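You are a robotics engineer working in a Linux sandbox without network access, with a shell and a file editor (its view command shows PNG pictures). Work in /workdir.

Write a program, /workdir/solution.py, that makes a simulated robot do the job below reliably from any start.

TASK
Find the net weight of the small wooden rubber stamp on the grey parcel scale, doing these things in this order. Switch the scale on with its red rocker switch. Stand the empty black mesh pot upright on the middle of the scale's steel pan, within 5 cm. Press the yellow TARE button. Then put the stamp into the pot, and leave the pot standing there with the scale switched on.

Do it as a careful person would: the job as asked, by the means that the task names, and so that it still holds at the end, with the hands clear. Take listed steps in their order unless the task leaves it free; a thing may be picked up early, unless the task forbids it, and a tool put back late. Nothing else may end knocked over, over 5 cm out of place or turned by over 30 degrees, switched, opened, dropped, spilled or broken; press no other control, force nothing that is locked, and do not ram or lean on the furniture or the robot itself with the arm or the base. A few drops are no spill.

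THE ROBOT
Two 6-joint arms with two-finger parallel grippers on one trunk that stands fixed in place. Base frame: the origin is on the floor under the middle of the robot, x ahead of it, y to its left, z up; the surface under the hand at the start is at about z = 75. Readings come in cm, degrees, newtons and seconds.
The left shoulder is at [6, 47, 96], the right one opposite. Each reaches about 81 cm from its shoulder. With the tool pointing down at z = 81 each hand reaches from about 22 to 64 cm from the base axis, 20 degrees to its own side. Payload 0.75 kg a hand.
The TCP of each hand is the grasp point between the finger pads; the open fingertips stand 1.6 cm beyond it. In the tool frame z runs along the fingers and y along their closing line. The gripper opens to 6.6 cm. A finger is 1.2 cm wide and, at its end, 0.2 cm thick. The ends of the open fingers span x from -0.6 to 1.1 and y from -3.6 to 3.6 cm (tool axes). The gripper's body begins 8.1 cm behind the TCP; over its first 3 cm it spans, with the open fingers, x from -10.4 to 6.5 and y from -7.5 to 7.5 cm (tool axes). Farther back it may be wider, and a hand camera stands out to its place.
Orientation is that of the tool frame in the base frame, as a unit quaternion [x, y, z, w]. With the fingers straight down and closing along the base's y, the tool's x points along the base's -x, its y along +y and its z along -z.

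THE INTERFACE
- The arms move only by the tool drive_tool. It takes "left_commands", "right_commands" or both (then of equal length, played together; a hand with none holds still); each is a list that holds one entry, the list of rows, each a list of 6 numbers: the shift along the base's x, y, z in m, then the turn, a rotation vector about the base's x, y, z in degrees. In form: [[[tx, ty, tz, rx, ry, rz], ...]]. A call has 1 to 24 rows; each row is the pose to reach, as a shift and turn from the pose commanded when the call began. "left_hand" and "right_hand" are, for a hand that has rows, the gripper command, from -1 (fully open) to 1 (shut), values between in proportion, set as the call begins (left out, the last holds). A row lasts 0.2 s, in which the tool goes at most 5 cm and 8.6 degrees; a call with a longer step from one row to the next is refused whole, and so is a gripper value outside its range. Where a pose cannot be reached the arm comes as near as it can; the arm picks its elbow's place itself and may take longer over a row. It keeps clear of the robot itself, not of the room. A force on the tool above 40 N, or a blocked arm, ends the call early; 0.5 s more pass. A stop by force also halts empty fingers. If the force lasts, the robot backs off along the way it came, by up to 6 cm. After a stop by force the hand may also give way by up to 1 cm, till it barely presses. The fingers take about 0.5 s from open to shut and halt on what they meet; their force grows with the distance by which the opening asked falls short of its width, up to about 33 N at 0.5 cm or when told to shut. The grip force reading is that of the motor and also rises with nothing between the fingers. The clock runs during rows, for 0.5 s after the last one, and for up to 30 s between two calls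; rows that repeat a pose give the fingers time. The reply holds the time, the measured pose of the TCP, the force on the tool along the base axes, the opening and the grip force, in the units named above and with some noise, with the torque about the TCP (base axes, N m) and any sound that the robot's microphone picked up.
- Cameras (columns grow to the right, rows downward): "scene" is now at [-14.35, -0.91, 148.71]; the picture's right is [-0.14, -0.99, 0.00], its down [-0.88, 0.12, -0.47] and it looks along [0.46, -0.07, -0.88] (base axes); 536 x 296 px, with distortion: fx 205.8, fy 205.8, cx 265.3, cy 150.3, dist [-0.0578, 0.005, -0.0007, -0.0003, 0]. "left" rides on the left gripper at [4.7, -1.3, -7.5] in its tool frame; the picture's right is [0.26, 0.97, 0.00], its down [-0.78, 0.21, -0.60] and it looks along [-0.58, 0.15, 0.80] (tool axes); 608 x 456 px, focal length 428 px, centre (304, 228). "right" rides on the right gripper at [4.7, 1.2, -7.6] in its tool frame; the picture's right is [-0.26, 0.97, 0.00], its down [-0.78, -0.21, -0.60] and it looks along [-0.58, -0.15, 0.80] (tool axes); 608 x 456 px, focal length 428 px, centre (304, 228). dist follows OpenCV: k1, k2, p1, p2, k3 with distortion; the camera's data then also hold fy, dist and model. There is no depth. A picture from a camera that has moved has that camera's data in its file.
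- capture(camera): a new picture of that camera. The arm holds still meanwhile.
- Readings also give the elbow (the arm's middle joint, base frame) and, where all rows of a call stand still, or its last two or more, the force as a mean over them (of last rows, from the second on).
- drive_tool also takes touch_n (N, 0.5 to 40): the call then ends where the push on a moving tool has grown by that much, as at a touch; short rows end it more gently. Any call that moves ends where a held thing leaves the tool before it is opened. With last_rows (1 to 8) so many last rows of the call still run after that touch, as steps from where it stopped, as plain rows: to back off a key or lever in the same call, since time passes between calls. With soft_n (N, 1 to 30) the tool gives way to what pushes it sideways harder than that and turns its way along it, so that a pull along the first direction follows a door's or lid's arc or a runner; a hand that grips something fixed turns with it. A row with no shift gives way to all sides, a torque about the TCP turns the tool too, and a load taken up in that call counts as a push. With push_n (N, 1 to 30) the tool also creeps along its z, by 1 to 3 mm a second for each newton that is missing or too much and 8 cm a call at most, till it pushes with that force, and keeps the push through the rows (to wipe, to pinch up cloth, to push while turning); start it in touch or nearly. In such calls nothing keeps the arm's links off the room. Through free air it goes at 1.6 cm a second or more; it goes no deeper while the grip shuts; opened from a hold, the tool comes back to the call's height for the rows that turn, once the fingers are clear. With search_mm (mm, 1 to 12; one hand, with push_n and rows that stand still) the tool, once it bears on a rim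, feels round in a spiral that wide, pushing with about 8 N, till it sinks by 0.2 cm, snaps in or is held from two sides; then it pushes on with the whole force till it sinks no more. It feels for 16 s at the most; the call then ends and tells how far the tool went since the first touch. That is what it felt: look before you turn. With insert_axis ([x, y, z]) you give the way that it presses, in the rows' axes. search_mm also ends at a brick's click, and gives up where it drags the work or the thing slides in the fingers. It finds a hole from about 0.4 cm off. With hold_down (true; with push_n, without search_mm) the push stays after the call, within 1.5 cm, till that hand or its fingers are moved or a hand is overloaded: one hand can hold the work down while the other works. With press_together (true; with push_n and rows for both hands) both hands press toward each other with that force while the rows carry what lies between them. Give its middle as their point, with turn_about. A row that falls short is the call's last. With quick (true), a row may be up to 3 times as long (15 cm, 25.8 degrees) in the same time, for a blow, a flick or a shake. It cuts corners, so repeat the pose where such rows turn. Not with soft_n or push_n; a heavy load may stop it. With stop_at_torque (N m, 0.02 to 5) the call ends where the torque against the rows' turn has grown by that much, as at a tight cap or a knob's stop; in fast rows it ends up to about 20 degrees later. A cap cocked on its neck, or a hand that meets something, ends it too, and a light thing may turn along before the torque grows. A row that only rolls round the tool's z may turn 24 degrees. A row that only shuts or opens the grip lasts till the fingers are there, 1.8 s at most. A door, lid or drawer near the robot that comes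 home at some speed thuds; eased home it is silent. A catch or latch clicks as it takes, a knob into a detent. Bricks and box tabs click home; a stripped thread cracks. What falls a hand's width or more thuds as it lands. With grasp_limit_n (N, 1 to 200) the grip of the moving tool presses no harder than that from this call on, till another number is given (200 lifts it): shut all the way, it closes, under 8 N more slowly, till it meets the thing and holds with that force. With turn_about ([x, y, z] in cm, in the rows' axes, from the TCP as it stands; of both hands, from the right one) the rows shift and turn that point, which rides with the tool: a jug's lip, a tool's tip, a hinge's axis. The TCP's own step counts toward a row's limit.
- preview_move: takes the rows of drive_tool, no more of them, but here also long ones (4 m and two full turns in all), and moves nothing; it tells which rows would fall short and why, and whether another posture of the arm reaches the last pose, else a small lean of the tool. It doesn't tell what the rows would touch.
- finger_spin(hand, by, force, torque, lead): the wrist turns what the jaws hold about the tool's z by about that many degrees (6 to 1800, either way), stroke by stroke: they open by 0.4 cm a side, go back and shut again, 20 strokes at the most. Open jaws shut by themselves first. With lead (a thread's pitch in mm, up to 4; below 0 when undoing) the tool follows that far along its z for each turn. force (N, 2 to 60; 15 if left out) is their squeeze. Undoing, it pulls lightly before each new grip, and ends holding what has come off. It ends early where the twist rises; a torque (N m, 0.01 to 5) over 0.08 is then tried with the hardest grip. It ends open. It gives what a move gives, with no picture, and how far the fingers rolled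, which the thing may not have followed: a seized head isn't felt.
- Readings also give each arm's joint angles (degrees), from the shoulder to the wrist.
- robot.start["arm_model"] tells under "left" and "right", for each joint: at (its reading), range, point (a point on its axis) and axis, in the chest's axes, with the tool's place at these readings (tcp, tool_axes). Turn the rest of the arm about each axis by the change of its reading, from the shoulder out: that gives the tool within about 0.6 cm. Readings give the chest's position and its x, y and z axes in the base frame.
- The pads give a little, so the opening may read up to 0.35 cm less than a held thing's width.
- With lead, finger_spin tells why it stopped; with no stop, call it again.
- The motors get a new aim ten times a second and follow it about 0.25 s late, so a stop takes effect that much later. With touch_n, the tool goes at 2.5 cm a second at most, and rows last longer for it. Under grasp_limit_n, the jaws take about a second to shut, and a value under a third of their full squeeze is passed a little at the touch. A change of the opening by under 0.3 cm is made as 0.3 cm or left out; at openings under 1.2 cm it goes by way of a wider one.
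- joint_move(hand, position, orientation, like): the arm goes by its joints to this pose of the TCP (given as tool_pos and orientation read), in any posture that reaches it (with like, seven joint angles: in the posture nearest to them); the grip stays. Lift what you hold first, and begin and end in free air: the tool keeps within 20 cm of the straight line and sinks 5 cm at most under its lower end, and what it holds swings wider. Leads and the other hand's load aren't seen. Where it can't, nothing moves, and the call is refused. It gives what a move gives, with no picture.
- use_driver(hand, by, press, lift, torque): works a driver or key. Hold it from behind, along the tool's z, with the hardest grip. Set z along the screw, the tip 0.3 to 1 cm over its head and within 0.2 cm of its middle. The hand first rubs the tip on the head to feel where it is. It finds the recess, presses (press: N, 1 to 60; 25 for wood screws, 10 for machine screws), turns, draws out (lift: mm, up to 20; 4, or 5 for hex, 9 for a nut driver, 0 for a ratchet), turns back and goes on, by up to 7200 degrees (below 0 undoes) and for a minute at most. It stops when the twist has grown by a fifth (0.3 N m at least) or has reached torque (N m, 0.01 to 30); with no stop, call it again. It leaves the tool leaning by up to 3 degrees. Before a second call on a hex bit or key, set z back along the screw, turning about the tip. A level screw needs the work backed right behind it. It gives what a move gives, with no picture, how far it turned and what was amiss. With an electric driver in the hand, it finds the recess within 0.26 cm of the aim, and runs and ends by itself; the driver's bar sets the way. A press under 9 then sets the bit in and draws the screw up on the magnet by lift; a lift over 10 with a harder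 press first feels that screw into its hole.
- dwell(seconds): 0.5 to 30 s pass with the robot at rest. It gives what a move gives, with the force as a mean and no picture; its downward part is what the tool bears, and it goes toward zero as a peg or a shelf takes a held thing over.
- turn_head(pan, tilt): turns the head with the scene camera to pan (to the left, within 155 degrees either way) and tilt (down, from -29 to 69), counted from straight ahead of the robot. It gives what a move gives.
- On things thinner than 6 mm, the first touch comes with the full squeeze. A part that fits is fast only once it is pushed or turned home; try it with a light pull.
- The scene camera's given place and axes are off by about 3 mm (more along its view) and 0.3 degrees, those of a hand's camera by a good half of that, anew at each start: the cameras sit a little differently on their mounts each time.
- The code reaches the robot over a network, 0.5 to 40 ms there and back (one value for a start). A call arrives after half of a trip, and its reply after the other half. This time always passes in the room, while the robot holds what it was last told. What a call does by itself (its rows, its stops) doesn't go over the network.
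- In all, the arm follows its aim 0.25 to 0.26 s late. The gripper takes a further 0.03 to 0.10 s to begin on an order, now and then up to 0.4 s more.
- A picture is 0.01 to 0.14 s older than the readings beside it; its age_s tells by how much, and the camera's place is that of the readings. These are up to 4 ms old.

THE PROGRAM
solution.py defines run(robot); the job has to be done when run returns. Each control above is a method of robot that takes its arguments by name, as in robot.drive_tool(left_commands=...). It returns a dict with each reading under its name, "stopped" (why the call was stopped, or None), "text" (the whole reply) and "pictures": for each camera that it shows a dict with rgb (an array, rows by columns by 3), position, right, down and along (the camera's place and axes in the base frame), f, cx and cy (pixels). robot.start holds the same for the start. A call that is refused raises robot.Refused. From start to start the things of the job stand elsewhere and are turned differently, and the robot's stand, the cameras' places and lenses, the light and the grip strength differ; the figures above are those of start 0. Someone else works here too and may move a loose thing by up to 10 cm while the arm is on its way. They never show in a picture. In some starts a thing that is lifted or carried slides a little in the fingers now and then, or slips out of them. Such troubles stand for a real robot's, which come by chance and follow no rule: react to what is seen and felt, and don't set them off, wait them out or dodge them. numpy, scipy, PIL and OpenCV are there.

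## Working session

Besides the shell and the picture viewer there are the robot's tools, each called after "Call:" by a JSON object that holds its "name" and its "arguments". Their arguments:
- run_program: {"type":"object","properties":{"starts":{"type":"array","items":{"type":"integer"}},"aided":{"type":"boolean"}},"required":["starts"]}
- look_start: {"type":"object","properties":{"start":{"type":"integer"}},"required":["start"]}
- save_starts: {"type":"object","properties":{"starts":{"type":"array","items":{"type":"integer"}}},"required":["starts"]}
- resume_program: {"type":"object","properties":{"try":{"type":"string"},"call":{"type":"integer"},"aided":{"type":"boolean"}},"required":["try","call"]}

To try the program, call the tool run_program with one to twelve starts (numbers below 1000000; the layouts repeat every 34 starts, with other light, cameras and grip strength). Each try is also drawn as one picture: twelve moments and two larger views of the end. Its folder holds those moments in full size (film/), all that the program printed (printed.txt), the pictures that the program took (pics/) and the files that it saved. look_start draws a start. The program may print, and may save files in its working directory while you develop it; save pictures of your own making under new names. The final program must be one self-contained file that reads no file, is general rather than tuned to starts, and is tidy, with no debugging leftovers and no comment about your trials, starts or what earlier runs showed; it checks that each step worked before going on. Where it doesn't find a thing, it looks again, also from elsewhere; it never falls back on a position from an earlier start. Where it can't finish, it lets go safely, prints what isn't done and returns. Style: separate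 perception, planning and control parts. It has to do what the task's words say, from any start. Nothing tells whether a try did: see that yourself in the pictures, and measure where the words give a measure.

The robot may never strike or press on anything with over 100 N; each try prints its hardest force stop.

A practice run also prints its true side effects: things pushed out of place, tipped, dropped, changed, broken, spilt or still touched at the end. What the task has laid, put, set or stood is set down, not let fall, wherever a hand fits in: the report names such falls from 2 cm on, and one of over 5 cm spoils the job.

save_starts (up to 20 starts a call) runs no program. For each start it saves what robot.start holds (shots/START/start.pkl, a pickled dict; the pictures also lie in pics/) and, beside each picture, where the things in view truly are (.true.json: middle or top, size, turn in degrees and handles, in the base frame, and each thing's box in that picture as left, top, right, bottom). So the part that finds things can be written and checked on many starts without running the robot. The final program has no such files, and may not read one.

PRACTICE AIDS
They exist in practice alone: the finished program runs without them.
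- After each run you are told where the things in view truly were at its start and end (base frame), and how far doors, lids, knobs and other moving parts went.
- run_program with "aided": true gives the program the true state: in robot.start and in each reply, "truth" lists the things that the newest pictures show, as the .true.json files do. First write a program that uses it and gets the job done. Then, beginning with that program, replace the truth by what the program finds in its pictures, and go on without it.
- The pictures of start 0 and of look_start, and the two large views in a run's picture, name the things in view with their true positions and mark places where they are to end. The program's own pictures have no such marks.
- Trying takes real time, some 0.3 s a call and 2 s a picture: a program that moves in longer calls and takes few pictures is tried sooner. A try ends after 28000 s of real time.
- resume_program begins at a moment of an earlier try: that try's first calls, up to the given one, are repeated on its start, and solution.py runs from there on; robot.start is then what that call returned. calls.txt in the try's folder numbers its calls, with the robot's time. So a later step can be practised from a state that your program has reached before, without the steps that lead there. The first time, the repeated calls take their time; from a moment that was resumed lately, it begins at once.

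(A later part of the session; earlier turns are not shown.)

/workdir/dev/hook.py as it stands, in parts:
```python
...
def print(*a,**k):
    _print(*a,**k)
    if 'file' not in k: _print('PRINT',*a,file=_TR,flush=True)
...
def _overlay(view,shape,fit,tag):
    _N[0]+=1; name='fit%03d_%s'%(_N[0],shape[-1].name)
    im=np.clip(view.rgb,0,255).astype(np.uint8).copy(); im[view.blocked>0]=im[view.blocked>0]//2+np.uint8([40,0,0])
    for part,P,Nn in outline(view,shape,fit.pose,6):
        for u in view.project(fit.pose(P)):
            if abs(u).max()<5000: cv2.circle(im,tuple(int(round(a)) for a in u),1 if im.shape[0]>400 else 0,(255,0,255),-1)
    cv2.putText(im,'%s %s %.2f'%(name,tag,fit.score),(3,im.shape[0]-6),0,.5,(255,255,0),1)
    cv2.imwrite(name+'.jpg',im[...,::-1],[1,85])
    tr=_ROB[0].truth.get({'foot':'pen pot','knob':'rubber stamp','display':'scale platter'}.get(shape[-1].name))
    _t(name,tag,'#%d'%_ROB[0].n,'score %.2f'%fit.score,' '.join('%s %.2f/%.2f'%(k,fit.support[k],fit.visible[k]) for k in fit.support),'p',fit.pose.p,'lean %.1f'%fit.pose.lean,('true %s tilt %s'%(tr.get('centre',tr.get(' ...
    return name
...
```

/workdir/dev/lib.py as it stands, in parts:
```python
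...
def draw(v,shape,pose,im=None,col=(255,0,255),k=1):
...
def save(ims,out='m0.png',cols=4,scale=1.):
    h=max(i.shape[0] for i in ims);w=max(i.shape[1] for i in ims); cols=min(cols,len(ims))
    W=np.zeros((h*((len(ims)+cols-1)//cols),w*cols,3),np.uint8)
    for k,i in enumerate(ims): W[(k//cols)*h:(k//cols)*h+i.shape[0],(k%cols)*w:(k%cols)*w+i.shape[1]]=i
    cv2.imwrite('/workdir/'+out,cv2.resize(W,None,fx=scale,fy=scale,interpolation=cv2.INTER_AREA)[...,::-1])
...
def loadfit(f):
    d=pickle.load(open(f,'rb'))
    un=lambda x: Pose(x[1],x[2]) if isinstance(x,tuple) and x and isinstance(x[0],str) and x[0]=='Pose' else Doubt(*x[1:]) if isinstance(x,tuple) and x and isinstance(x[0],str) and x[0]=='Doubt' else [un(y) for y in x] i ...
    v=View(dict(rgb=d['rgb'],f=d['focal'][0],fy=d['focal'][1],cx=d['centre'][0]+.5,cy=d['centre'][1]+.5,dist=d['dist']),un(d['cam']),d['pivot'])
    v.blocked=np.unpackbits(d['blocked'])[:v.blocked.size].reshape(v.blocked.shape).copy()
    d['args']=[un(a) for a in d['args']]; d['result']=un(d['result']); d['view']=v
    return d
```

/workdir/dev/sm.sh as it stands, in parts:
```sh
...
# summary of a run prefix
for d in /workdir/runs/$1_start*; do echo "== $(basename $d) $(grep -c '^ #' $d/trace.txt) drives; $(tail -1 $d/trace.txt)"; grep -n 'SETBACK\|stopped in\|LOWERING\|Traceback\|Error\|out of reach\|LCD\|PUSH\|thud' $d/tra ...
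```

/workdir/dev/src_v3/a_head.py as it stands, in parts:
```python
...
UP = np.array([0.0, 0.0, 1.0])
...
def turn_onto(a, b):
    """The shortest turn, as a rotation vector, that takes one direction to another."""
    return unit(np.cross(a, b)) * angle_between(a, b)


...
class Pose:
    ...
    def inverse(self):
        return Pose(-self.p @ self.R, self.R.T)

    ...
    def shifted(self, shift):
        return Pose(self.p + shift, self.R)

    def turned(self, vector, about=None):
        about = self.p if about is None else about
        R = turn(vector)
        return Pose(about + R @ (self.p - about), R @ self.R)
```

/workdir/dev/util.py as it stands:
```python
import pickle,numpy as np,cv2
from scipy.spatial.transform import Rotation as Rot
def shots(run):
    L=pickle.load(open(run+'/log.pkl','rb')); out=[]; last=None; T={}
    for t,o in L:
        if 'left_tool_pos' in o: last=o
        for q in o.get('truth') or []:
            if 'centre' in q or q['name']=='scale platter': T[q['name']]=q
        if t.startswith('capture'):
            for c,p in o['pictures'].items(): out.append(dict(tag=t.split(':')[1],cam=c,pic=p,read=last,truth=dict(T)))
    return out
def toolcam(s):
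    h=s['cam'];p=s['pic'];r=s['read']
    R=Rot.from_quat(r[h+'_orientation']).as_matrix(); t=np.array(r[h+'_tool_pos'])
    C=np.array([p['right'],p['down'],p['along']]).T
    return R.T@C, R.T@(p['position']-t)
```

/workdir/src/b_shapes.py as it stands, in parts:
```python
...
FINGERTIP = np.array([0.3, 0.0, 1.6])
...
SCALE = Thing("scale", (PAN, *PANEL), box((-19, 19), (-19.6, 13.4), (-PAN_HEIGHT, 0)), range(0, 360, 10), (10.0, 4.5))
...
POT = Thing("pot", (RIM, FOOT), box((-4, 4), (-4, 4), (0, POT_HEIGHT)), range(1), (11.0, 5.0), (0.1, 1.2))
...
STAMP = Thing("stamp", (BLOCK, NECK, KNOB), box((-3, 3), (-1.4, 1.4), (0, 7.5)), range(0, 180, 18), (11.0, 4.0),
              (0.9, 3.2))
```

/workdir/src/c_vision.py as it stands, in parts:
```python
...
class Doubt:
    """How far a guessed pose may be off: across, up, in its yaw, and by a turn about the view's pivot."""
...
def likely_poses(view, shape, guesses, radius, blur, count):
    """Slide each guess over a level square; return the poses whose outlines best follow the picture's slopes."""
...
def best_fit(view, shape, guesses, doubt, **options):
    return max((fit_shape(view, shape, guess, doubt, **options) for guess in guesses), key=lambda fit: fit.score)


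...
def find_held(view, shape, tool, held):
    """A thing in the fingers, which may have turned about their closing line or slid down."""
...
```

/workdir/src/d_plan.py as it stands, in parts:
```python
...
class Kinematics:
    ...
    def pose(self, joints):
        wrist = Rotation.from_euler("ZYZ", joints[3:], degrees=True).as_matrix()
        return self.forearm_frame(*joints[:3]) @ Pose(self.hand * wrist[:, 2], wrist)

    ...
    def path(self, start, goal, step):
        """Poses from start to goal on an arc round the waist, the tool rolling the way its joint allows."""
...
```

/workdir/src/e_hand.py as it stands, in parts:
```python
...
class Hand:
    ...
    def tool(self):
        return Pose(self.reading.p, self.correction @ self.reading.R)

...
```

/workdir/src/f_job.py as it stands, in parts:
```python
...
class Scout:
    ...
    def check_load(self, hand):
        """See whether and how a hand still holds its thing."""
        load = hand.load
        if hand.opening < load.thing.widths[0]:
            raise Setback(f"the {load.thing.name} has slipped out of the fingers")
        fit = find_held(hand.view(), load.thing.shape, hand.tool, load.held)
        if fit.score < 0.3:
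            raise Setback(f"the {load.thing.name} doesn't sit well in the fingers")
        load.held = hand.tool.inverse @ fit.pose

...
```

View /workdir/m0.png

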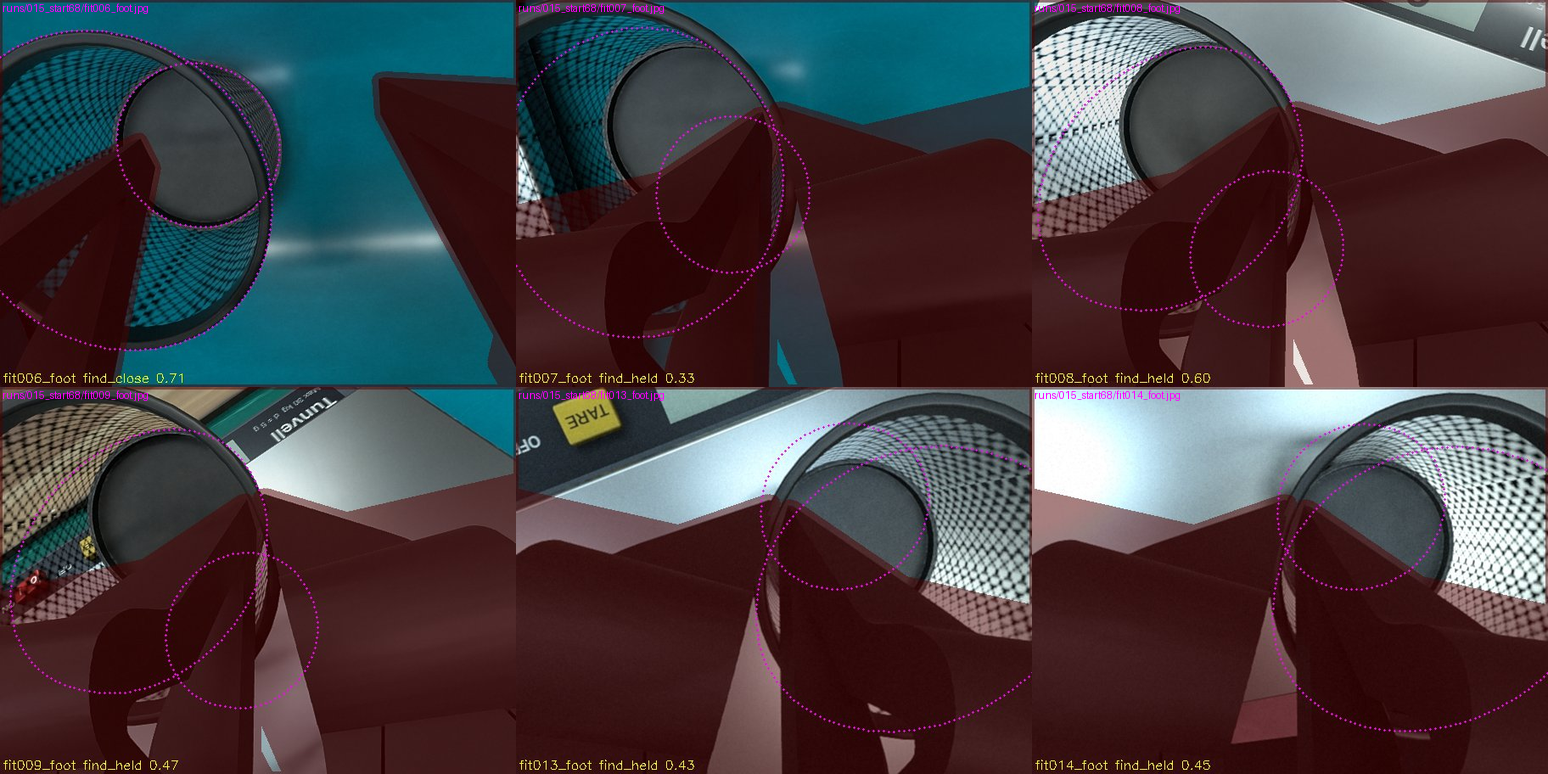

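```bash
cd /workdir && cat > dev/c22.py <<'E'
from lib import *
import glob,time,re
from multiprocessing import Pool
SH={'foot':POT.shape,'knob':STAMP.shape,'display':SCALE.shape}
if os.path.exists('/workdir/dev/try_held.py'): exec(open('/workdir/dev/try_held.py').read())
def one(f):
    d=loadfit(f)
    if d['fn']!='find_held': return None
    name=os.path.basename(f)[:-4]
    line=[l for l in open(os.path.dirname(f)+'/trace.txt') if l.startswith(name+' ')][0]
    m=re.search(r'true \[(.*)\] tilt (\d+)',line); tilt=int(m.group(2)) if m else -1
    t=time.process_time(); r=find_held(d['view'],SH[d['shape']],*d['args']); tool,held=d['args']
    n=tool.inverse@r.pose
    im=draw(d['view'],SH[d['shape']],tool@held,col=(0,255,255)); im=draw(d['view'],SH[d['shape']],r.pose,im); cv2.putText(im,'%s %.2f'%(f[14:-4],r.score),(4,440),0,.7,(255,255,0),2)
    return (f[14:-4],d['score'],r.score,' '.join('%.2f/%.2f'%(r.support[k],r.visible[k]) for k in r.support),d['result'].lean,r.pose.lean,tilt,turn_onto(held.R[:,2],n.R[:,2]),n.p-held.p,time.process_time()-t),im
fs=sorted(sum([glob.glob('/workdir/runs/%s*/fit*_%s.pkl'%(a,sys.argv[1])) for a in sys.argv[2:]],[]))
with Pool(2) as p: R=[r for r in p.map(one,fs) if r]
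for r,im in R: print('%s %.2f -> %.2f %s lean %4.1f -> %4.1f true %2d turned %s moved %s t %.1f'%r)
R.sort(key=lambda r:r[0][2]); save([im for r,im in R[:12]],cols=4,scale=.62)
E
cd dev && export OMP_NUM_THREADS=1 OPENBLAS_NUM_THREADS=1 && python3 c22.py foot 014 015
```

```text
014_start38/fit007_foot 0.71 -> 0.71 0.62/0.10 1.00/0.52 lean  3.4 ->  3.4 true  2 turned [0.46 3.36 0.19] moved [ 0.54 -0.05  0.05] t 0.1
014_start38/fit008_foot 0.60 -> 0.60 0.75/0.09 0.78/0.53 lean  1.1 ->  1.1 true  5 turned [0.56 1.73 0.22] moved [ 0.31 -0.11 -0.08] t 0.1
014_start38/fit009_foot 0.59 -> 0.59 0.63/0.09 0.81/0.52 lean  0.5 ->  0.5 true  6 turned [ 0.23 -0.06  0.08] moved [ 0.02 -0.07 -0.15] t 0.1
014_start39/fit007_foot 0.77 -> 0.77 0.96/0.09 1.00/0.41 lean  1.6 ->  1.6 true  0 turned [0.59 1.14 0.33] moved [ 0.16 -0.27  0.12] t 0.1
014_start39/fit008_foot 0.69 -> 0.69 1.00/0.10 0.84/0.48 lean  3.1 ->  3.1 true  2 turned [-0.23  4.05 -0.09] moved [0.54 0.06 0.84] t 0.2
014_start39/fit009_foot 0.55 -> 0.55 1.00/0.10 0.58/0.52 lean  1.6 ->  1.6 true  2 turned [-0.61  1.75 -0.27] moved [0.13 0.04 0.78] t 0.2
014_start42/fit009_foot 0.46 -> 0.46 0.18/0.09 0.78/0.38 lean  9.4 ->  9.4 true  6 turned [-2.16  9.25 -0.48] moved [ 1.25  0.3  -0.16] t 0.2
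014_start42/fit010_foot 0.50 -> 0.50 0.23/0.10 0.81/0.38 lean  1.2 ->  1.2 true  6 turned [-1.43 -0.37 -0.05] moved [-0.    0.07  0.22] t 0.2
014_start42/fit011_foot 0.47 -> 0.47 0.23/0.10 0.78/0.37 lean  0.9 ->  0.9 true  6 turned [ 0.38  1.14 -0.05] moved [ 0.15 -0.15 -0.38] t 0.2
014_start43/fit007_foot 0.70 -> 0.70 0.56/0.31 0.86/0.41 lean  1.4 ->  1.4 true  1 turned [-0.86  0.73 -0.43] moved [ 0.18  0.32 -0.15] t 0.2
014_start43/fit008_foot 0.70 -> 0.70 0.80/0.34 0.57/0.43 lean  1.2 ->  1.2 true  4 turned [0.62 1.35 0.28] moved [-0.04 -0.21  0.9 ] t 0.2
014_start43/fit009_foot 0.82 -> 0.82 0.99/0.33 0.63/0.43 lean  0.7 ->  0.7 true  5 turned [ 0.01 -0.16  0.  ] moved [-0.01 -0.08  0.12] t 0.1
014_start44/fit007_foot 0.65 -> 0.65 0.40/0.08 1.00/0.45 lean  2.8 ->  2.8 true  5 turned [-2.36  3.03 -1.19] moved [ 0.61  0.56 -0.21] t 0.2
014_start44/fit008_foot 0.51 -> 0.51 0.40/0.08 0.76/0.45 lean  3.2 ->  3.2 true  3 turned [0.59 1.73 0.18] moved [ 0.22 -0.14  0.02] t 0.2
014_start44/fit009_foot 0.52 -> 0.52 0.40/0.08 0.78/0.46 lean  1.5 ->  1.5 true  6 turned [0.05 0.06 0.02] moved [ 0.   -0.   -0.11] t 0.2
014_start47/fit007_foot 0.65 -> 0.65 0.26/0.12 1.00/0.43 lean  5.2 ->  5.2 true  2 turned [-0.37  5.63 -0.2 ] moved [ 0.59 -0.19  0.37] t 0.2
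014_start47/fit008_foot 0.52 -> 0.52 0.47/0.12 0.71/0.45 lean 14.0 -> 14.0 true  8 turned [0.12 1.98 0.04] moved [ 0.17 -0.11  0.07] t 0.2
014_start47/fit009_foot 0.52 -> 0.52 0.36/0.12 0.74/0.45 lean 13.7 -> 13.7 true  7 turned [-0.06  0.22 -0.03] moved [ 0.07  0.03 -0.02] t 0.2
014_start49/fit007_foot 0.69 -> 0.69 0.50/0.28 0.89/0.38 lean  0.9 ->  0.9 true  0 turned [-0.63  0.7  -0.36] moved [0.22 0.15 0.08] t 0.2
014_start49/fit008_foot 0.77 -> 0.77 0.93/0.30 0.60/0.41 lean  7.3 ->  7.3 true  5 turned [1.63 0.97 0.88] moved [ 0.14 -0.07  0.21] t 0.1
014_start49/fit009_foot 0.79 -> 0.79 0.94/0.30 0.62/0.41 lean  6.5 ->  6.5 true  4 turned [ 0.1  -0.02  0.05] moved [ 0.01 -0.04  0.04] t 0.1
015_start68/fit007_foot 0.33 -> 0.33 0.49/0.33 0.00/0.21 lean 20.0 -> 20.0 true  6 turned [ -0.72 -19.13  -0.29] moved [-2.57  0.11 -0.68] t 0.2
015_start68/fit008_foot 0.60 -> 0.60 0.72/0.44 0.00/0.00 lean 20.7 -> 20.7 true 23 turned [ -1.17 -20.93  -0.64] moved [-2.26  0.34 -1.75] t 0.2
015_start68/fit009_foot 0.47 -> 0.47 0.56/0.44 0.00/0.00 lean  2.5 ->  2.5 true 46 turned [-1.21  0.52 -2.22] moved [0.08 0.36 0.16] t 0.2
015_start68/fit013_foot 0.43 -> 0.43 0.53/0.26 0.33/0.62 lean 16.1 -> 16.1 true  6 turned [-0.59 17.21 -0.33] moved [ 2.27 -0.    0.92] t 0.2
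015_start68/fit014_foot 0.45 -> 0.45 0.50/0.26 0.41/0.62 lean  0.5 ->  0.5 true 16 turned [-0.2  -0.2  -0.03] moved [-0.03  0.01  0.01] t 0.2
015_start68/fit015_foot 0.45 -> 0.45 0.52/0.30 0.38/0.61 lean  2.0 ->  2.0 true 16 turned [-1.6  -0.8  -0.27] moved [-0.33  0.12  0.69] t 0.2
015_start69/fit007_foot 0.53 -> 0.53 0.77/0.44 0.10/0.34 lean  8.3 ->  8.3 true  2 turned [-0.23 -7.85 -0.16] moved [-0.89  0.26 -0.65] t 0.2
015_start69/fit008_foot 0.57 -> 0.57 0.53/0.38 0.61/0.46 lean 10.9 -> 10.9 true  9 turned [-0.26 11.15 -0.22] moved [1.39 0.18 0.87] t 0.2
015_start69/fit009_foot 0.85 -> 0.85 0.99/0.37 0.67/0.45 lean  1.8 ->  1.8 true  0 turned [ 0.47 -0.78  0.24] moved [-0.02  0.03  0.24] t 0.1
015_start70/fit007_foot 0.63 -> 0.63 0.50/0.09 0.96/0.38 lean  0.4 ->  0.4 true  2 turned [-0.22  0.53 -0.05] moved [ 0.24  0.04 -0.18] t 0.2
015_start70/fit008_foot 0.63 -> 0.63 0.89/0.09 0.87/0.36 lean  0.4 ->  0.4 true  3 turned [-0.07  0.78 -0.02] moved [ 0.23 -0.16 -0.35] t 0.1
015_start70/fit009_foot 0.61 -> 0.61 0.93/0.09 0.79/0.37 lean  0.4 ->  0.4 true  3 turned [ 0.08 -0.23  0.02] moved [-0.01 -0.03 -0.05] t 0.1
015_start71/fit007_foot 0.57 -> 0.57 0.48/0.08 1.00/0.33 lean  3.8 ->  3.8 true  5 turned [-2.17  3.76 -0.48] moved [ 0.83  0.44 -0.24] t 0.2
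015_start71/fit008_foot 0.66 -> 0.66 1.00/0.08 1.00/0.33 lean  2.1 ->  2.1 true  5 turned [-1.03 -1.98 -0.07] moved [-0.06  0.    0.08] t 0.2
015_start71/fit009_foot 0.62 -> 0.62 0.96/0.08 1.00/0.32 lean  1.5 ->  1.5 true  3 turned [1.25 0.78 0.18] moved [ 0.28 -0.16 -0.37] t 0.1
015_start72/fit007_foot 0.70 -> 0.70 0.57/0.10 1.00/0.47 lean  5.8 ->  5.8 true  3 turned [-0.92  5.75 -0.49] moved [0.73 0.01 0.14] t 0.2
015_start72/fit008_foot 0.54 -> 0.54 0.34/0.10 0.80/0.48 lean  0.8 ->  0.8 true  6 turned [0.11 1.42 0.01] moved [ 0.29 -0.07 -0.04] t 0.2
015_start72/fit009_foot 0.50 -> 0.50 0.36/0.09 0.75/0.49 lean  1.1 ->  1.1 true  7 turned [-0.56  0.5  -0.21] moved [ 0.14  0.08 -0.13] t 0.2
015_start73/fit009_foot 0.65 -> 0.65 0.41/0.09 1.00/0.39 lean  2.6 ->  2.6 true  2 turned [1.09 2.3  0.62] moved [ 0.28 -0.25  0.09] t 0.2
015_start73/fit010_foot 0.54 -> 0.54 0.48/0.09 0.76/0.41 lean  1.2 ->  1.2 true  5 turned [0.13 1.64 0.11] moved [ 0.23 -0.03  0.05] t 0.2
015_start73/fit011_foot 0.53 -> 0.53 0.52/0.09 0.75/0.42 lean  0.6 ->  0.6 true  6 turned [-0.15  0.44 -0.06] moved [ 0.04 -0.   -0.07] t 0.2
015_start74/fit007_foot 0.67 -> 0.67 0.50/0.08 1.00/0.44 lean  8.4 ->  8.4 true  5 turned [0.51 8.5  0.29] moved [ 1.13 -0.05  0.56] t 0.2
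015_start74/fit008_foot 0.57 -> 0.57 0.62/0.09 0.78/0.42 lean  4.1 ->  4.1 true  7 turned [ 0.51 -1.05  0.19] moved [-0.6  -0.17  0.6 ] t 0.2
015_start74/fit009_foot 0.55 -> 0.55 0.54/0.09 0.78/0.42 lean  4.8 ->  4.8 true  6 turned [0.06 0.17 0.03] moved [ 0.02  0.02 -0.03] t 0.2
015_start75/fit007_foot 0.59 -> 0.59 0.50/0.08 1.00/0.34 lean  0.8 ->  0.8 true  3 turned [-0.9   1.79 -0.2 ] moved [ 0.54  0.2  -0.11] t 0.2
015_start75/fit008_foot 0.58 -> 0.58 0.57/0.08 1.00/0.34 lean  1.3 ->  1.3 true  3 turned [1.08 0.77 0.19] moved [ 0.2  -0.19 -0.35] t 0.2
015_start75/fit009_foot 0.55 -> 0.55 0.29/0.08 1.00/0.34 lean  3.8 ->  3.8 true  4 turned [-1.9  -3.48 -0.34] moved [-0.19  0.21  0.45] t 0.2
015_start76/fit007_foot 0.62 -> 0.62 0.54/0.09 1.00/0.36 lean  1.3 ->  1.3 true  2 turned [0.52 2.11 0.11] moved [0.78 0.06 0.02] t 0.2
015_start76/fit008_foot 0.56 -> 0.56 1.00/0.08 0.76/0.34 lean  1.9 ->  1.9 true  0 turned [-0.7   1.85 -0.11] moved [ 0.36 -0.07 -0.15] t 0.1
015_start76/fit009_foot 0.56 -> 0.56 1.00/0.08 0.75/0.35 lean  0.2 ->  0.2 true  2 turned [-0.05  0.13 -0.01] moved [ 0.01 -0.03 -0.03] t 0.1
015_start77/fit007_foot 0.53 -> 0.53 0.24/0.26 0.80/0.46 lean  3.1 ->  3.1 true  1 turned [-1.88  1.62 -0.83] moved [0.22 0.46 0.27] t 0.2
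015_start77/fit008_foot 0.69 -> 0.69 0.67/0.26 0.71/0.49 lean  0.7 ->  0.7 true  5 turned [-0.02  0.73 -0.03] moved [0.25 0.05 0.03] t 0.1
015_start77/fit009_foot 0.72 -> 0.72 0.67/0.26 0.76/0.49 lean  0.7 ->  0.7 true  5 turned [-0.07 -0.04 -0.03] moved [-0.02  0.06 -0.01] t 0.1
015_start78/fit007_foot 0.67 -> 0.67 0.44/0.09 1.00/0.49 lean  4.8 ->  4.8 true  3 turned [-1.67  5.79 -0.78] moved [0.71 0.27 0.09] t 0.2
015_start78/fit008_foot 0.54 -> 0.54 0.54/0.09 0.76/0.51 lean  3.9 ->  3.9 true  4 turned [0.43 1.47 0.13] moved [ 0.29 -0.06 -0.03] t 0.2
015_start78/fit009_foot 0.68 -> 0.68 0.54/0.09 1.00/0.49 lean  0.7 ->  0.7 true  5 turned [ 0.87 -3.    0.36] moved [-0.23  0.03 -0.07] t 0.2
015_start79/fit012_foot 0.40 -> 0.40 0.44/0.10 0.52/0.50 lean  9.4 ->  9.4 true  6 turned [1.44 9.51 0.77] moved [ 1.2  -0.33  0.74] t 0.2
015_start79/fit013_foot 0.37 -> 0.37 0.39/0.11 0.48/0.52 lean  6.1 ->  6.1 true 10 turned [-0.59  1.25 -0.14] moved [-0.12 -0.05  0.78] t 0.2
015_start79/fit014_foot 0.37 -> 0.37 0.39/0.12 0.46/0.53 lean  5.7 ->  5.7 true 11 turned [0.55 0.63 0.18] moved [-0.16 -0.17  0.82] t 0.2
```

View /workdir/m0.png

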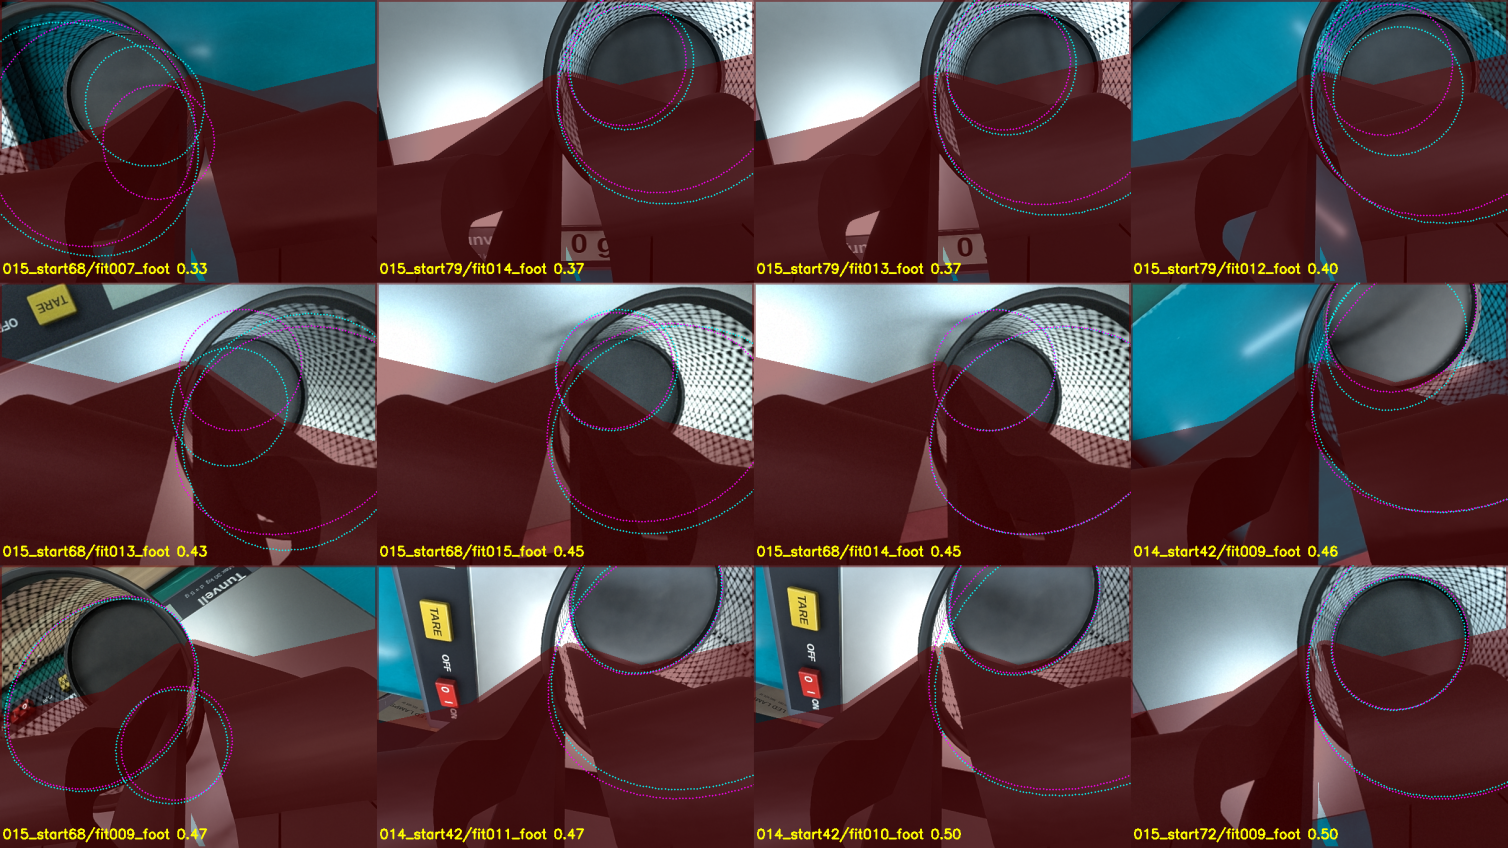

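```bash
cd /workdir/dev && cat > try_held.py <<'E'
def find_held(view, shape, tool, held):
    """A thing in the fingers, which may have shifted, swung about the fingertips or slid down."""
    expected, closing = tool @ held, tool.R[:, 1]
    guesses = [expected.turned(swing * closing + lean * np.cross(closing, UP), tool(FINGERTIP / 2)).shifted(-drop * UP)
               for swing, lean, drop in product(range(-21, 22, 7), (0, -5, 5), (0.0, 0.8))]
    return best_fit(view, shape, [expected] + likely_poses(view, shape, guesses, 1.0, 3.5, 4), Doubt(0.3, 0.3, 3.0, 4.0))
E
export OMP_NUM_THREADS=1 OPENBLAS_NUM_THREADS=1 && python3 c22.py foot 014 015 | cut -c5-140
```

```text
start38/fit007_foot 0.71 -> 0.78 1.00/0.10 1.00/0.51 lean  3.4 ->  2.0 true  2 turned [-1.87  1.05 -0.83] moved [ 0.49 -0.02  0.15] t 0.
start38/fit008_foot 0.60 -> 0.68 0.64/0.14 0.86/0.53 lean  1.1 ->  9.0 true  5 turned [-4.68  8.35 -1.72] moved [ 0.43 -0.07 -0.3 ] t 0.
start38/fit009_foot 0.59 -> 0.70 0.62/0.14 0.89/0.52 lean  0.5 ->  8.7 true  6 turned [-5.62  6.77 -1.81] moved [ 0.15 -0.02 -0.39] t 0.
start39/fit007_foot 0.77 -> 0.79 1.00/0.10 1.00/0.42 lean  1.6 ->  1.1 true  0 turned [-1.2   0.16 -0.68] moved [ 0.04 -0.17  0.53] t 0.
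start39/fit008_foot 0.69 -> 0.74 0.70/0.28 0.77/0.50 lean  3.1 -> 14.9 true  2 turned [-4.63 15.   -2.36] moved [ 0.93 -0.03  0.7 ] t 0.
start39/fit009_foot 0.55 -> 0.58 1.00/0.10 0.65/0.50 lean  1.6 ->  0.8 true  2 turned [-0.65  0.73 -0.29] moved [ 0.31 -0.08 -0.02] t 0.
start42/fit009_foot 0.46 -> 0.71 1.00/0.09 0.95/0.38 lean  9.4 ->  6.2 true  6 turned [-4.24  4.4  -0.91] moved [1.3  0.39 0.03] t 0.5
start42/fit010_foot 0.50 -> 0.66 1.00/0.08 0.93/0.36 lean  1.2 ->  4.3 true  6 turned [-0.33 -4.7   0.17] moved [ 0.23 -0.12 -0.18] t 0.
start42/fit011_foot 0.47 -> 0.67 1.00/0.08 0.93/0.37 lean  0.9 ->  4.8 true  6 turned [ 0.98 -4.35  0.34] moved [ 0.23 -0.16 -0.4 ] t 0.
start43/fit007_foot 0.70 -> 0.93 0.99/0.31 0.87/0.40 lean  1.4 ->  1.3 true  1 turned [ 0.45 -0.38  0.23] moved [0.12 0.23 0.08] t 0.3
start43/fit008_foot 0.70 -> 0.87 0.97/0.31 0.76/0.42 lean  1.2 ->  1.7 true  4 turned [1.42 0.5  0.69] moved [ 0.1  -0.09  0.44] t 0.3
start43/fit009_foot 0.82 -> 0.86 0.99/0.31 0.73/0.43 lean  0.7 ->  1.7 true  5 turned [ 0.69 -0.83  0.32] moved [ 0.16  0.14 -0.48] t 0.
start44/fit007_foot 0.65 -> 0.76 1.00/0.09 1.00/0.45 lean  2.8 ->  5.4 true  5 turned [-5.31  0.58 -2.72] moved [ 0.58  0.59 -0.16] t 0.
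start44/fit008_foot 0.51 -> 0.60 1.00/0.08 0.73/0.45 lean  3.2 ->  2.9 true  3 turned [-2.42 -0.62 -1.05] moved [ 0.27 -0.07 -0.23] t 0.
start44/fit009_foot 0.52 -> 0.68 1.00/0.08 0.89/0.45 lean  1.5 ->  3.2 true  6 turned [-2.58 -2.34 -0.98] moved [ 0.08  0.05 -0.46] t 0.
start47/fit007_foot 0.65 -> 0.80 1.00/0.10 1.00/0.43 lean  5.2 ->  0.9 true  2 turned [-0.34  1.3  -0.19] moved [ 0.55 -0.16  0.41] t 0.
start47/fit008_foot 0.52 -> 0.72 0.65/0.26 0.79/0.45 lean 14.0 -> 19.7 true  8 turned [-0.89  7.58 -0.44] moved [ 0.3  -0.09 -0.06] t 0.
start47/fit009_foot 0.52 -> 0.66 1.00/0.10 0.76/0.45 lean 13.7 ->  9.3 true  7 turned [ 0.25 -4.52  0.12] moved [0.01 0.08 0.1 ] t 0.4
start49/fit007_foot 0.69 -> 0.94 1.00/0.29 0.87/0.39 lean  0.9 ->  0.8 true  0 turned [0.68 0.2  0.38] moved [0.22 0.17 0.06] t 0.3
start49/fit008_foot 0.77 -> 0.87 0.99/0.30 0.74/0.41 lean  7.3 ->  7.2 true  5 turned [1.82 0.64 0.99] moved [ 0.09 -0.17  0.35] t 0.3
start49/fit009_foot 0.79 -> 0.86 1.00/0.31 0.70/0.41 lean  6.5 ->  6.2 true  4 turned [ 0.33 -0.42  0.17] moved [-0.05 -0.15  0.19] t 0.
start68/fit007_foot 0.33 -> 0.74 0.95/0.16 0.72/0.55 lean 20.0 ->  6.2 true  6 turned [5.95 1.92 2.29] moved [ 0.94 -0.67 -0.09] t 0.3
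start68/fit008_foot 0.60 -> 0.63 0.84/0.17 0.58/0.57 lean 20.7 -> 23.8 true 23 turned [ 6.23 22.1   4.88] moved [ 3.65 -0.99  1.04] t 0.
start68/fit009_foot 0.47 -> 0.59 0.70/0.45 0.00/0.00 lean  2.5 ->  8.5 true 46 turned [-0.48 -8.34 -0.29] moved [-0.16 -0.28 -0.53] t 0.
start68/fit013_foot 0.43 -> 0.82 1.00/0.27 0.65/0.49 lean 16.1 ->  6.6 true  6 turned [-5.97  2.15 -3.06] moved [0.99 0.67 0.1 ] t 0.4
start68/fit014_foot 0.45 -> 0.83 1.00/0.27 0.66/0.50 lean  0.5 -> 16.3 true 16 turned [ -6.88 -14.91  -1.01] moved [-1.26  0.75 -0.87] t
start68/fit015_foot 0.45 -> 0.85 1.00/0.28 0.70/0.50 lean  2.0 -> 15.9 true 16 turned [ -6.6  -14.65  -0.94] moved [-1.24  0.79 -0.87] t
start69/fit007_foot 0.53 -> 0.81 0.82/0.36 0.80/0.44 lean  8.3 ->  0.8 true  2 turned [0.17 0.82 0.1 ] moved [0.29 0.46 0.25] t 0.3
start69/fit008_foot 0.57 -> 0.74 0.96/0.37 0.44/0.47 lean 10.9 -> 11.7 true  9 turned [ 0.45 11.9   0.33] moved [1.54 0.18 1.28] t 0.3
start69/fit009_foot 0.85 -> 0.85 0.99/0.37 0.67/0.45 lean  1.8 ->  1.8 true  0 turned [ 0.47 -0.78  0.24] moved [-0.02  0.03  0.24] t 0.
start70/fit007_foot 0.63 -> 0.63 0.50/0.09 0.96/0.38 lean  0.4 ->  0.4 true  2 turned [-0.22  0.53 -0.05] moved [ 0.24  0.04 -0.18] t 0.
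start70/fit008_foot 0.63 -> 0.71 1.00/0.10 0.89/0.38 lean  0.4 ->  2.9 true  3 turned [-2.74 -0.69 -0.54] moved [-0.02  0.08  0.22] t 0.
start70/fit009_foot 0.61 -> 0.66 1.00/0.09 0.88/0.36 lean  0.4 ->  1.6 true  3 turned [-0.75 -1.11 -0.13] moved [ 0.   -0.02  0.01] t 0.
start71/fit007_foot 0.57 -> 0.67 1.00/0.09 1.00/0.33 lean  3.8 ->  5.2 true  5 turned [-4.88  1.1  -1.06] moved [ 0.79  0.48 -0.14] t 0.
start71/fit008_foot 0.66 -> 0.63 1.00/0.08 1.00/0.31 lean  2.1 ->  2.3 true  5 turned [-0.62 -2.42  0.01] moved [ 0.11 -0.17 -0.28] t 0.
start71/fit009_foot 0.62 -> 0.65 1.00/0.08 1.00/0.32 lean  1.5 ->  0.6 true  3 turned [ 0.27 -0.18  0.06] moved [ 0.26 -0.15 -0.33] t 0.
start72/fit007_foot 0.70 -> 0.75 0.53/0.25 0.94/0.48 lean  5.8 -> 13.5 true  3 turned [-4.34 12.68 -2.27] moved [0.73 0.07 0.49] t 0.4
start72/fit008_foot 0.54 -> 0.67 0.73/0.21 0.63/0.50 lean  0.8 ->  8.7 true  6 turned [-4.32  8.08 -1.88] moved [0.25 0.11 0.51] t 0.3
start72/fit009_foot 0.50 -> 0.75 0.56/0.27 0.93/0.49 lean  1.1 -> 10.5 true  7 turned [-6.51  7.33 -2.53] moved [ 0.28  0.13 -0.37] t 0.
start73/fit009_foot 0.65 -> 0.78 1.00/0.10 1.00/0.41 lean  2.6 ->  2.7 true  2 turned [-2.22 -0.19 -1.28] moved [ 0.13 -0.12  0.55] t 0.
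start73/fit010_foot 0.54 -> 0.59 1.00/0.09 0.68/0.43 lean  1.2 ->  4.9 true  5 turned [-4.14 -1.09 -2.19] moved [0.06 0.28 0.48] t 0.3
start73/fit011_foot 0.53 -> 0.63 0.36/0.09 0.96/0.41 lean  0.6 ->  4.8 true  6 turned [-3.93  1.25 -1.87] moved [ 0.16  0.02 -0.46] t 0.
start74/fit007_foot 0.67 -> 0.74 1.00/0.07 1.00/0.44 lean  8.4 ->  5.6 true  5 turned [-0.24  5.77 -0.14] moved [ 1.1  -0.03  0.6 ] t 0.
start74/fit008_foot 0.57 -> 0.80 0.74/0.17 0.91/0.41 lean  4.1 -> 13.4 true  7 turned [-3.81  7.07 -1.4 ] moved [-0.42 -0.16  0.25] t 0.
start74/fit009_foot 0.55 -> 0.74 0.74/0.28 0.74/0.43 lean  4.8 -> 14.8 true  6 turned [-4.79  8.74 -1.77] moved [0.06 0.08 0.25] t 0.4
start75/fit007_foot 0.59 -> 0.69 1.00/0.09 1.00/0.35 lean  0.8 ->  3.3 true  3 turned [-3.5   0.66 -0.77] moved [0.51 0.25 0.04] t 0.4
start75/fit008_foot 0.58 -> 0.58 0.57/0.08 1.00/0.34 lean  1.3 ->  1.3 true  3 turned [1.08 0.77 0.19] moved [ 0.2  -0.19 -0.35] t 0.4
start75/fit009_foot 0.55 -> 0.65 1.00/0.08 0.96/0.34 lean  3.8 ->  2.3 true  4 turned [-1.82 -1.54 -0.32] moved [-0.02  0.02  0.05] t 0.
start76/fit007_foot 0.62 -> 0.71 1.00/0.09 1.00/0.36 lean  1.3 ->  2.6 true  2 turned [-2.19  0.9  -0.47] moved [0.75 0.09 0.14] t 0.4
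start76/fit008_foot 0.56 -> 0.57 1.00/0.09 0.75/0.35 lean  1.9 ->  1.1 true  0 turned [-0.4   1.09 -0.06] moved [ 0.39 -0.27 -0.1 ] t 0.
start76/fit009_foot 0.56 -> 0.57 1.00/0.09 0.75/0.35 lean  0.2 ->  0.7 true  2 turned [ 0.28 -0.62  0.04] moved [ 0.04 -0.23  0.02] t 0.
start77/fit007_foot 0.53 -> 0.91 1.00/0.29 0.82/0.46 lean  3.1 ->  1.2 true  1 turned [-0.31 -0.15 -0.14] moved [0.18 0.41 0.41] t 0.3
start77/fit008_foot 0.69 -> 0.84 1.00/0.29 0.67/0.49 lean  0.7 ->  2.4 true  5 turned [1.58 0.03 0.65] moved [ 0.18 -0.1   0.42] t 0.3
start77/fit009_foot 0.72 -> 0.84 0.99/0.29 0.68/0.49 lean  0.7 ->  1.8 true  5 turned [ 1.44 -0.75  0.59] moved [-0.08 -0.05  0.33] t 0.
start78/fit007_foot 0.67 -> 0.77 1.00/0.09 1.00/0.50 lean  4.8 ->  3.7 true  3 turned [-3.57  1.78 -1.79] moved [0.61 0.37 0.37] t 0.3
start78/fit008_foot 0.54 -> 0.69 0.63/0.14 0.88/0.51 lean  3.9 -> 12.4 true  4 turned [-4.86  8.22 -2.07] moved [ 0.44 -0.02 -0.36] t 0.
start78/fit009_foot 0.68 -> 0.67 0.55/0.13 0.89/0.50 lean  0.7 -> 11.0 true  5 turned [-4.83  6.83 -1.82] moved [ 0.16 -0.01 -0.36] t 0.
start79/fit012_foot 0.40 -> 0.77 1.00/0.09 1.00/0.45 lean  9.4 ->  6.5 true  6 turned [-5.98  0.31 -3.05] moved [0.53 0.69 0.19] t 0.4
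start79/fit013_foot 0.37 -> 0.60 1.00/0.08 0.75/0.46 lean  6.1 ->  9.3 true 10 turned [-6.22 -6.95 -2.2 ] moved [-0.43  0.99 -0.8 ] t 0.
start79/fit014_foot 0.37 -> 0.54 1.00/0.09 0.60/0.47 lean  5.7 -> 10.3 true 11 turned [-6.6  -7.85 -2.1 ] moved [-0.47  1.09 -0.84] t 0.
```

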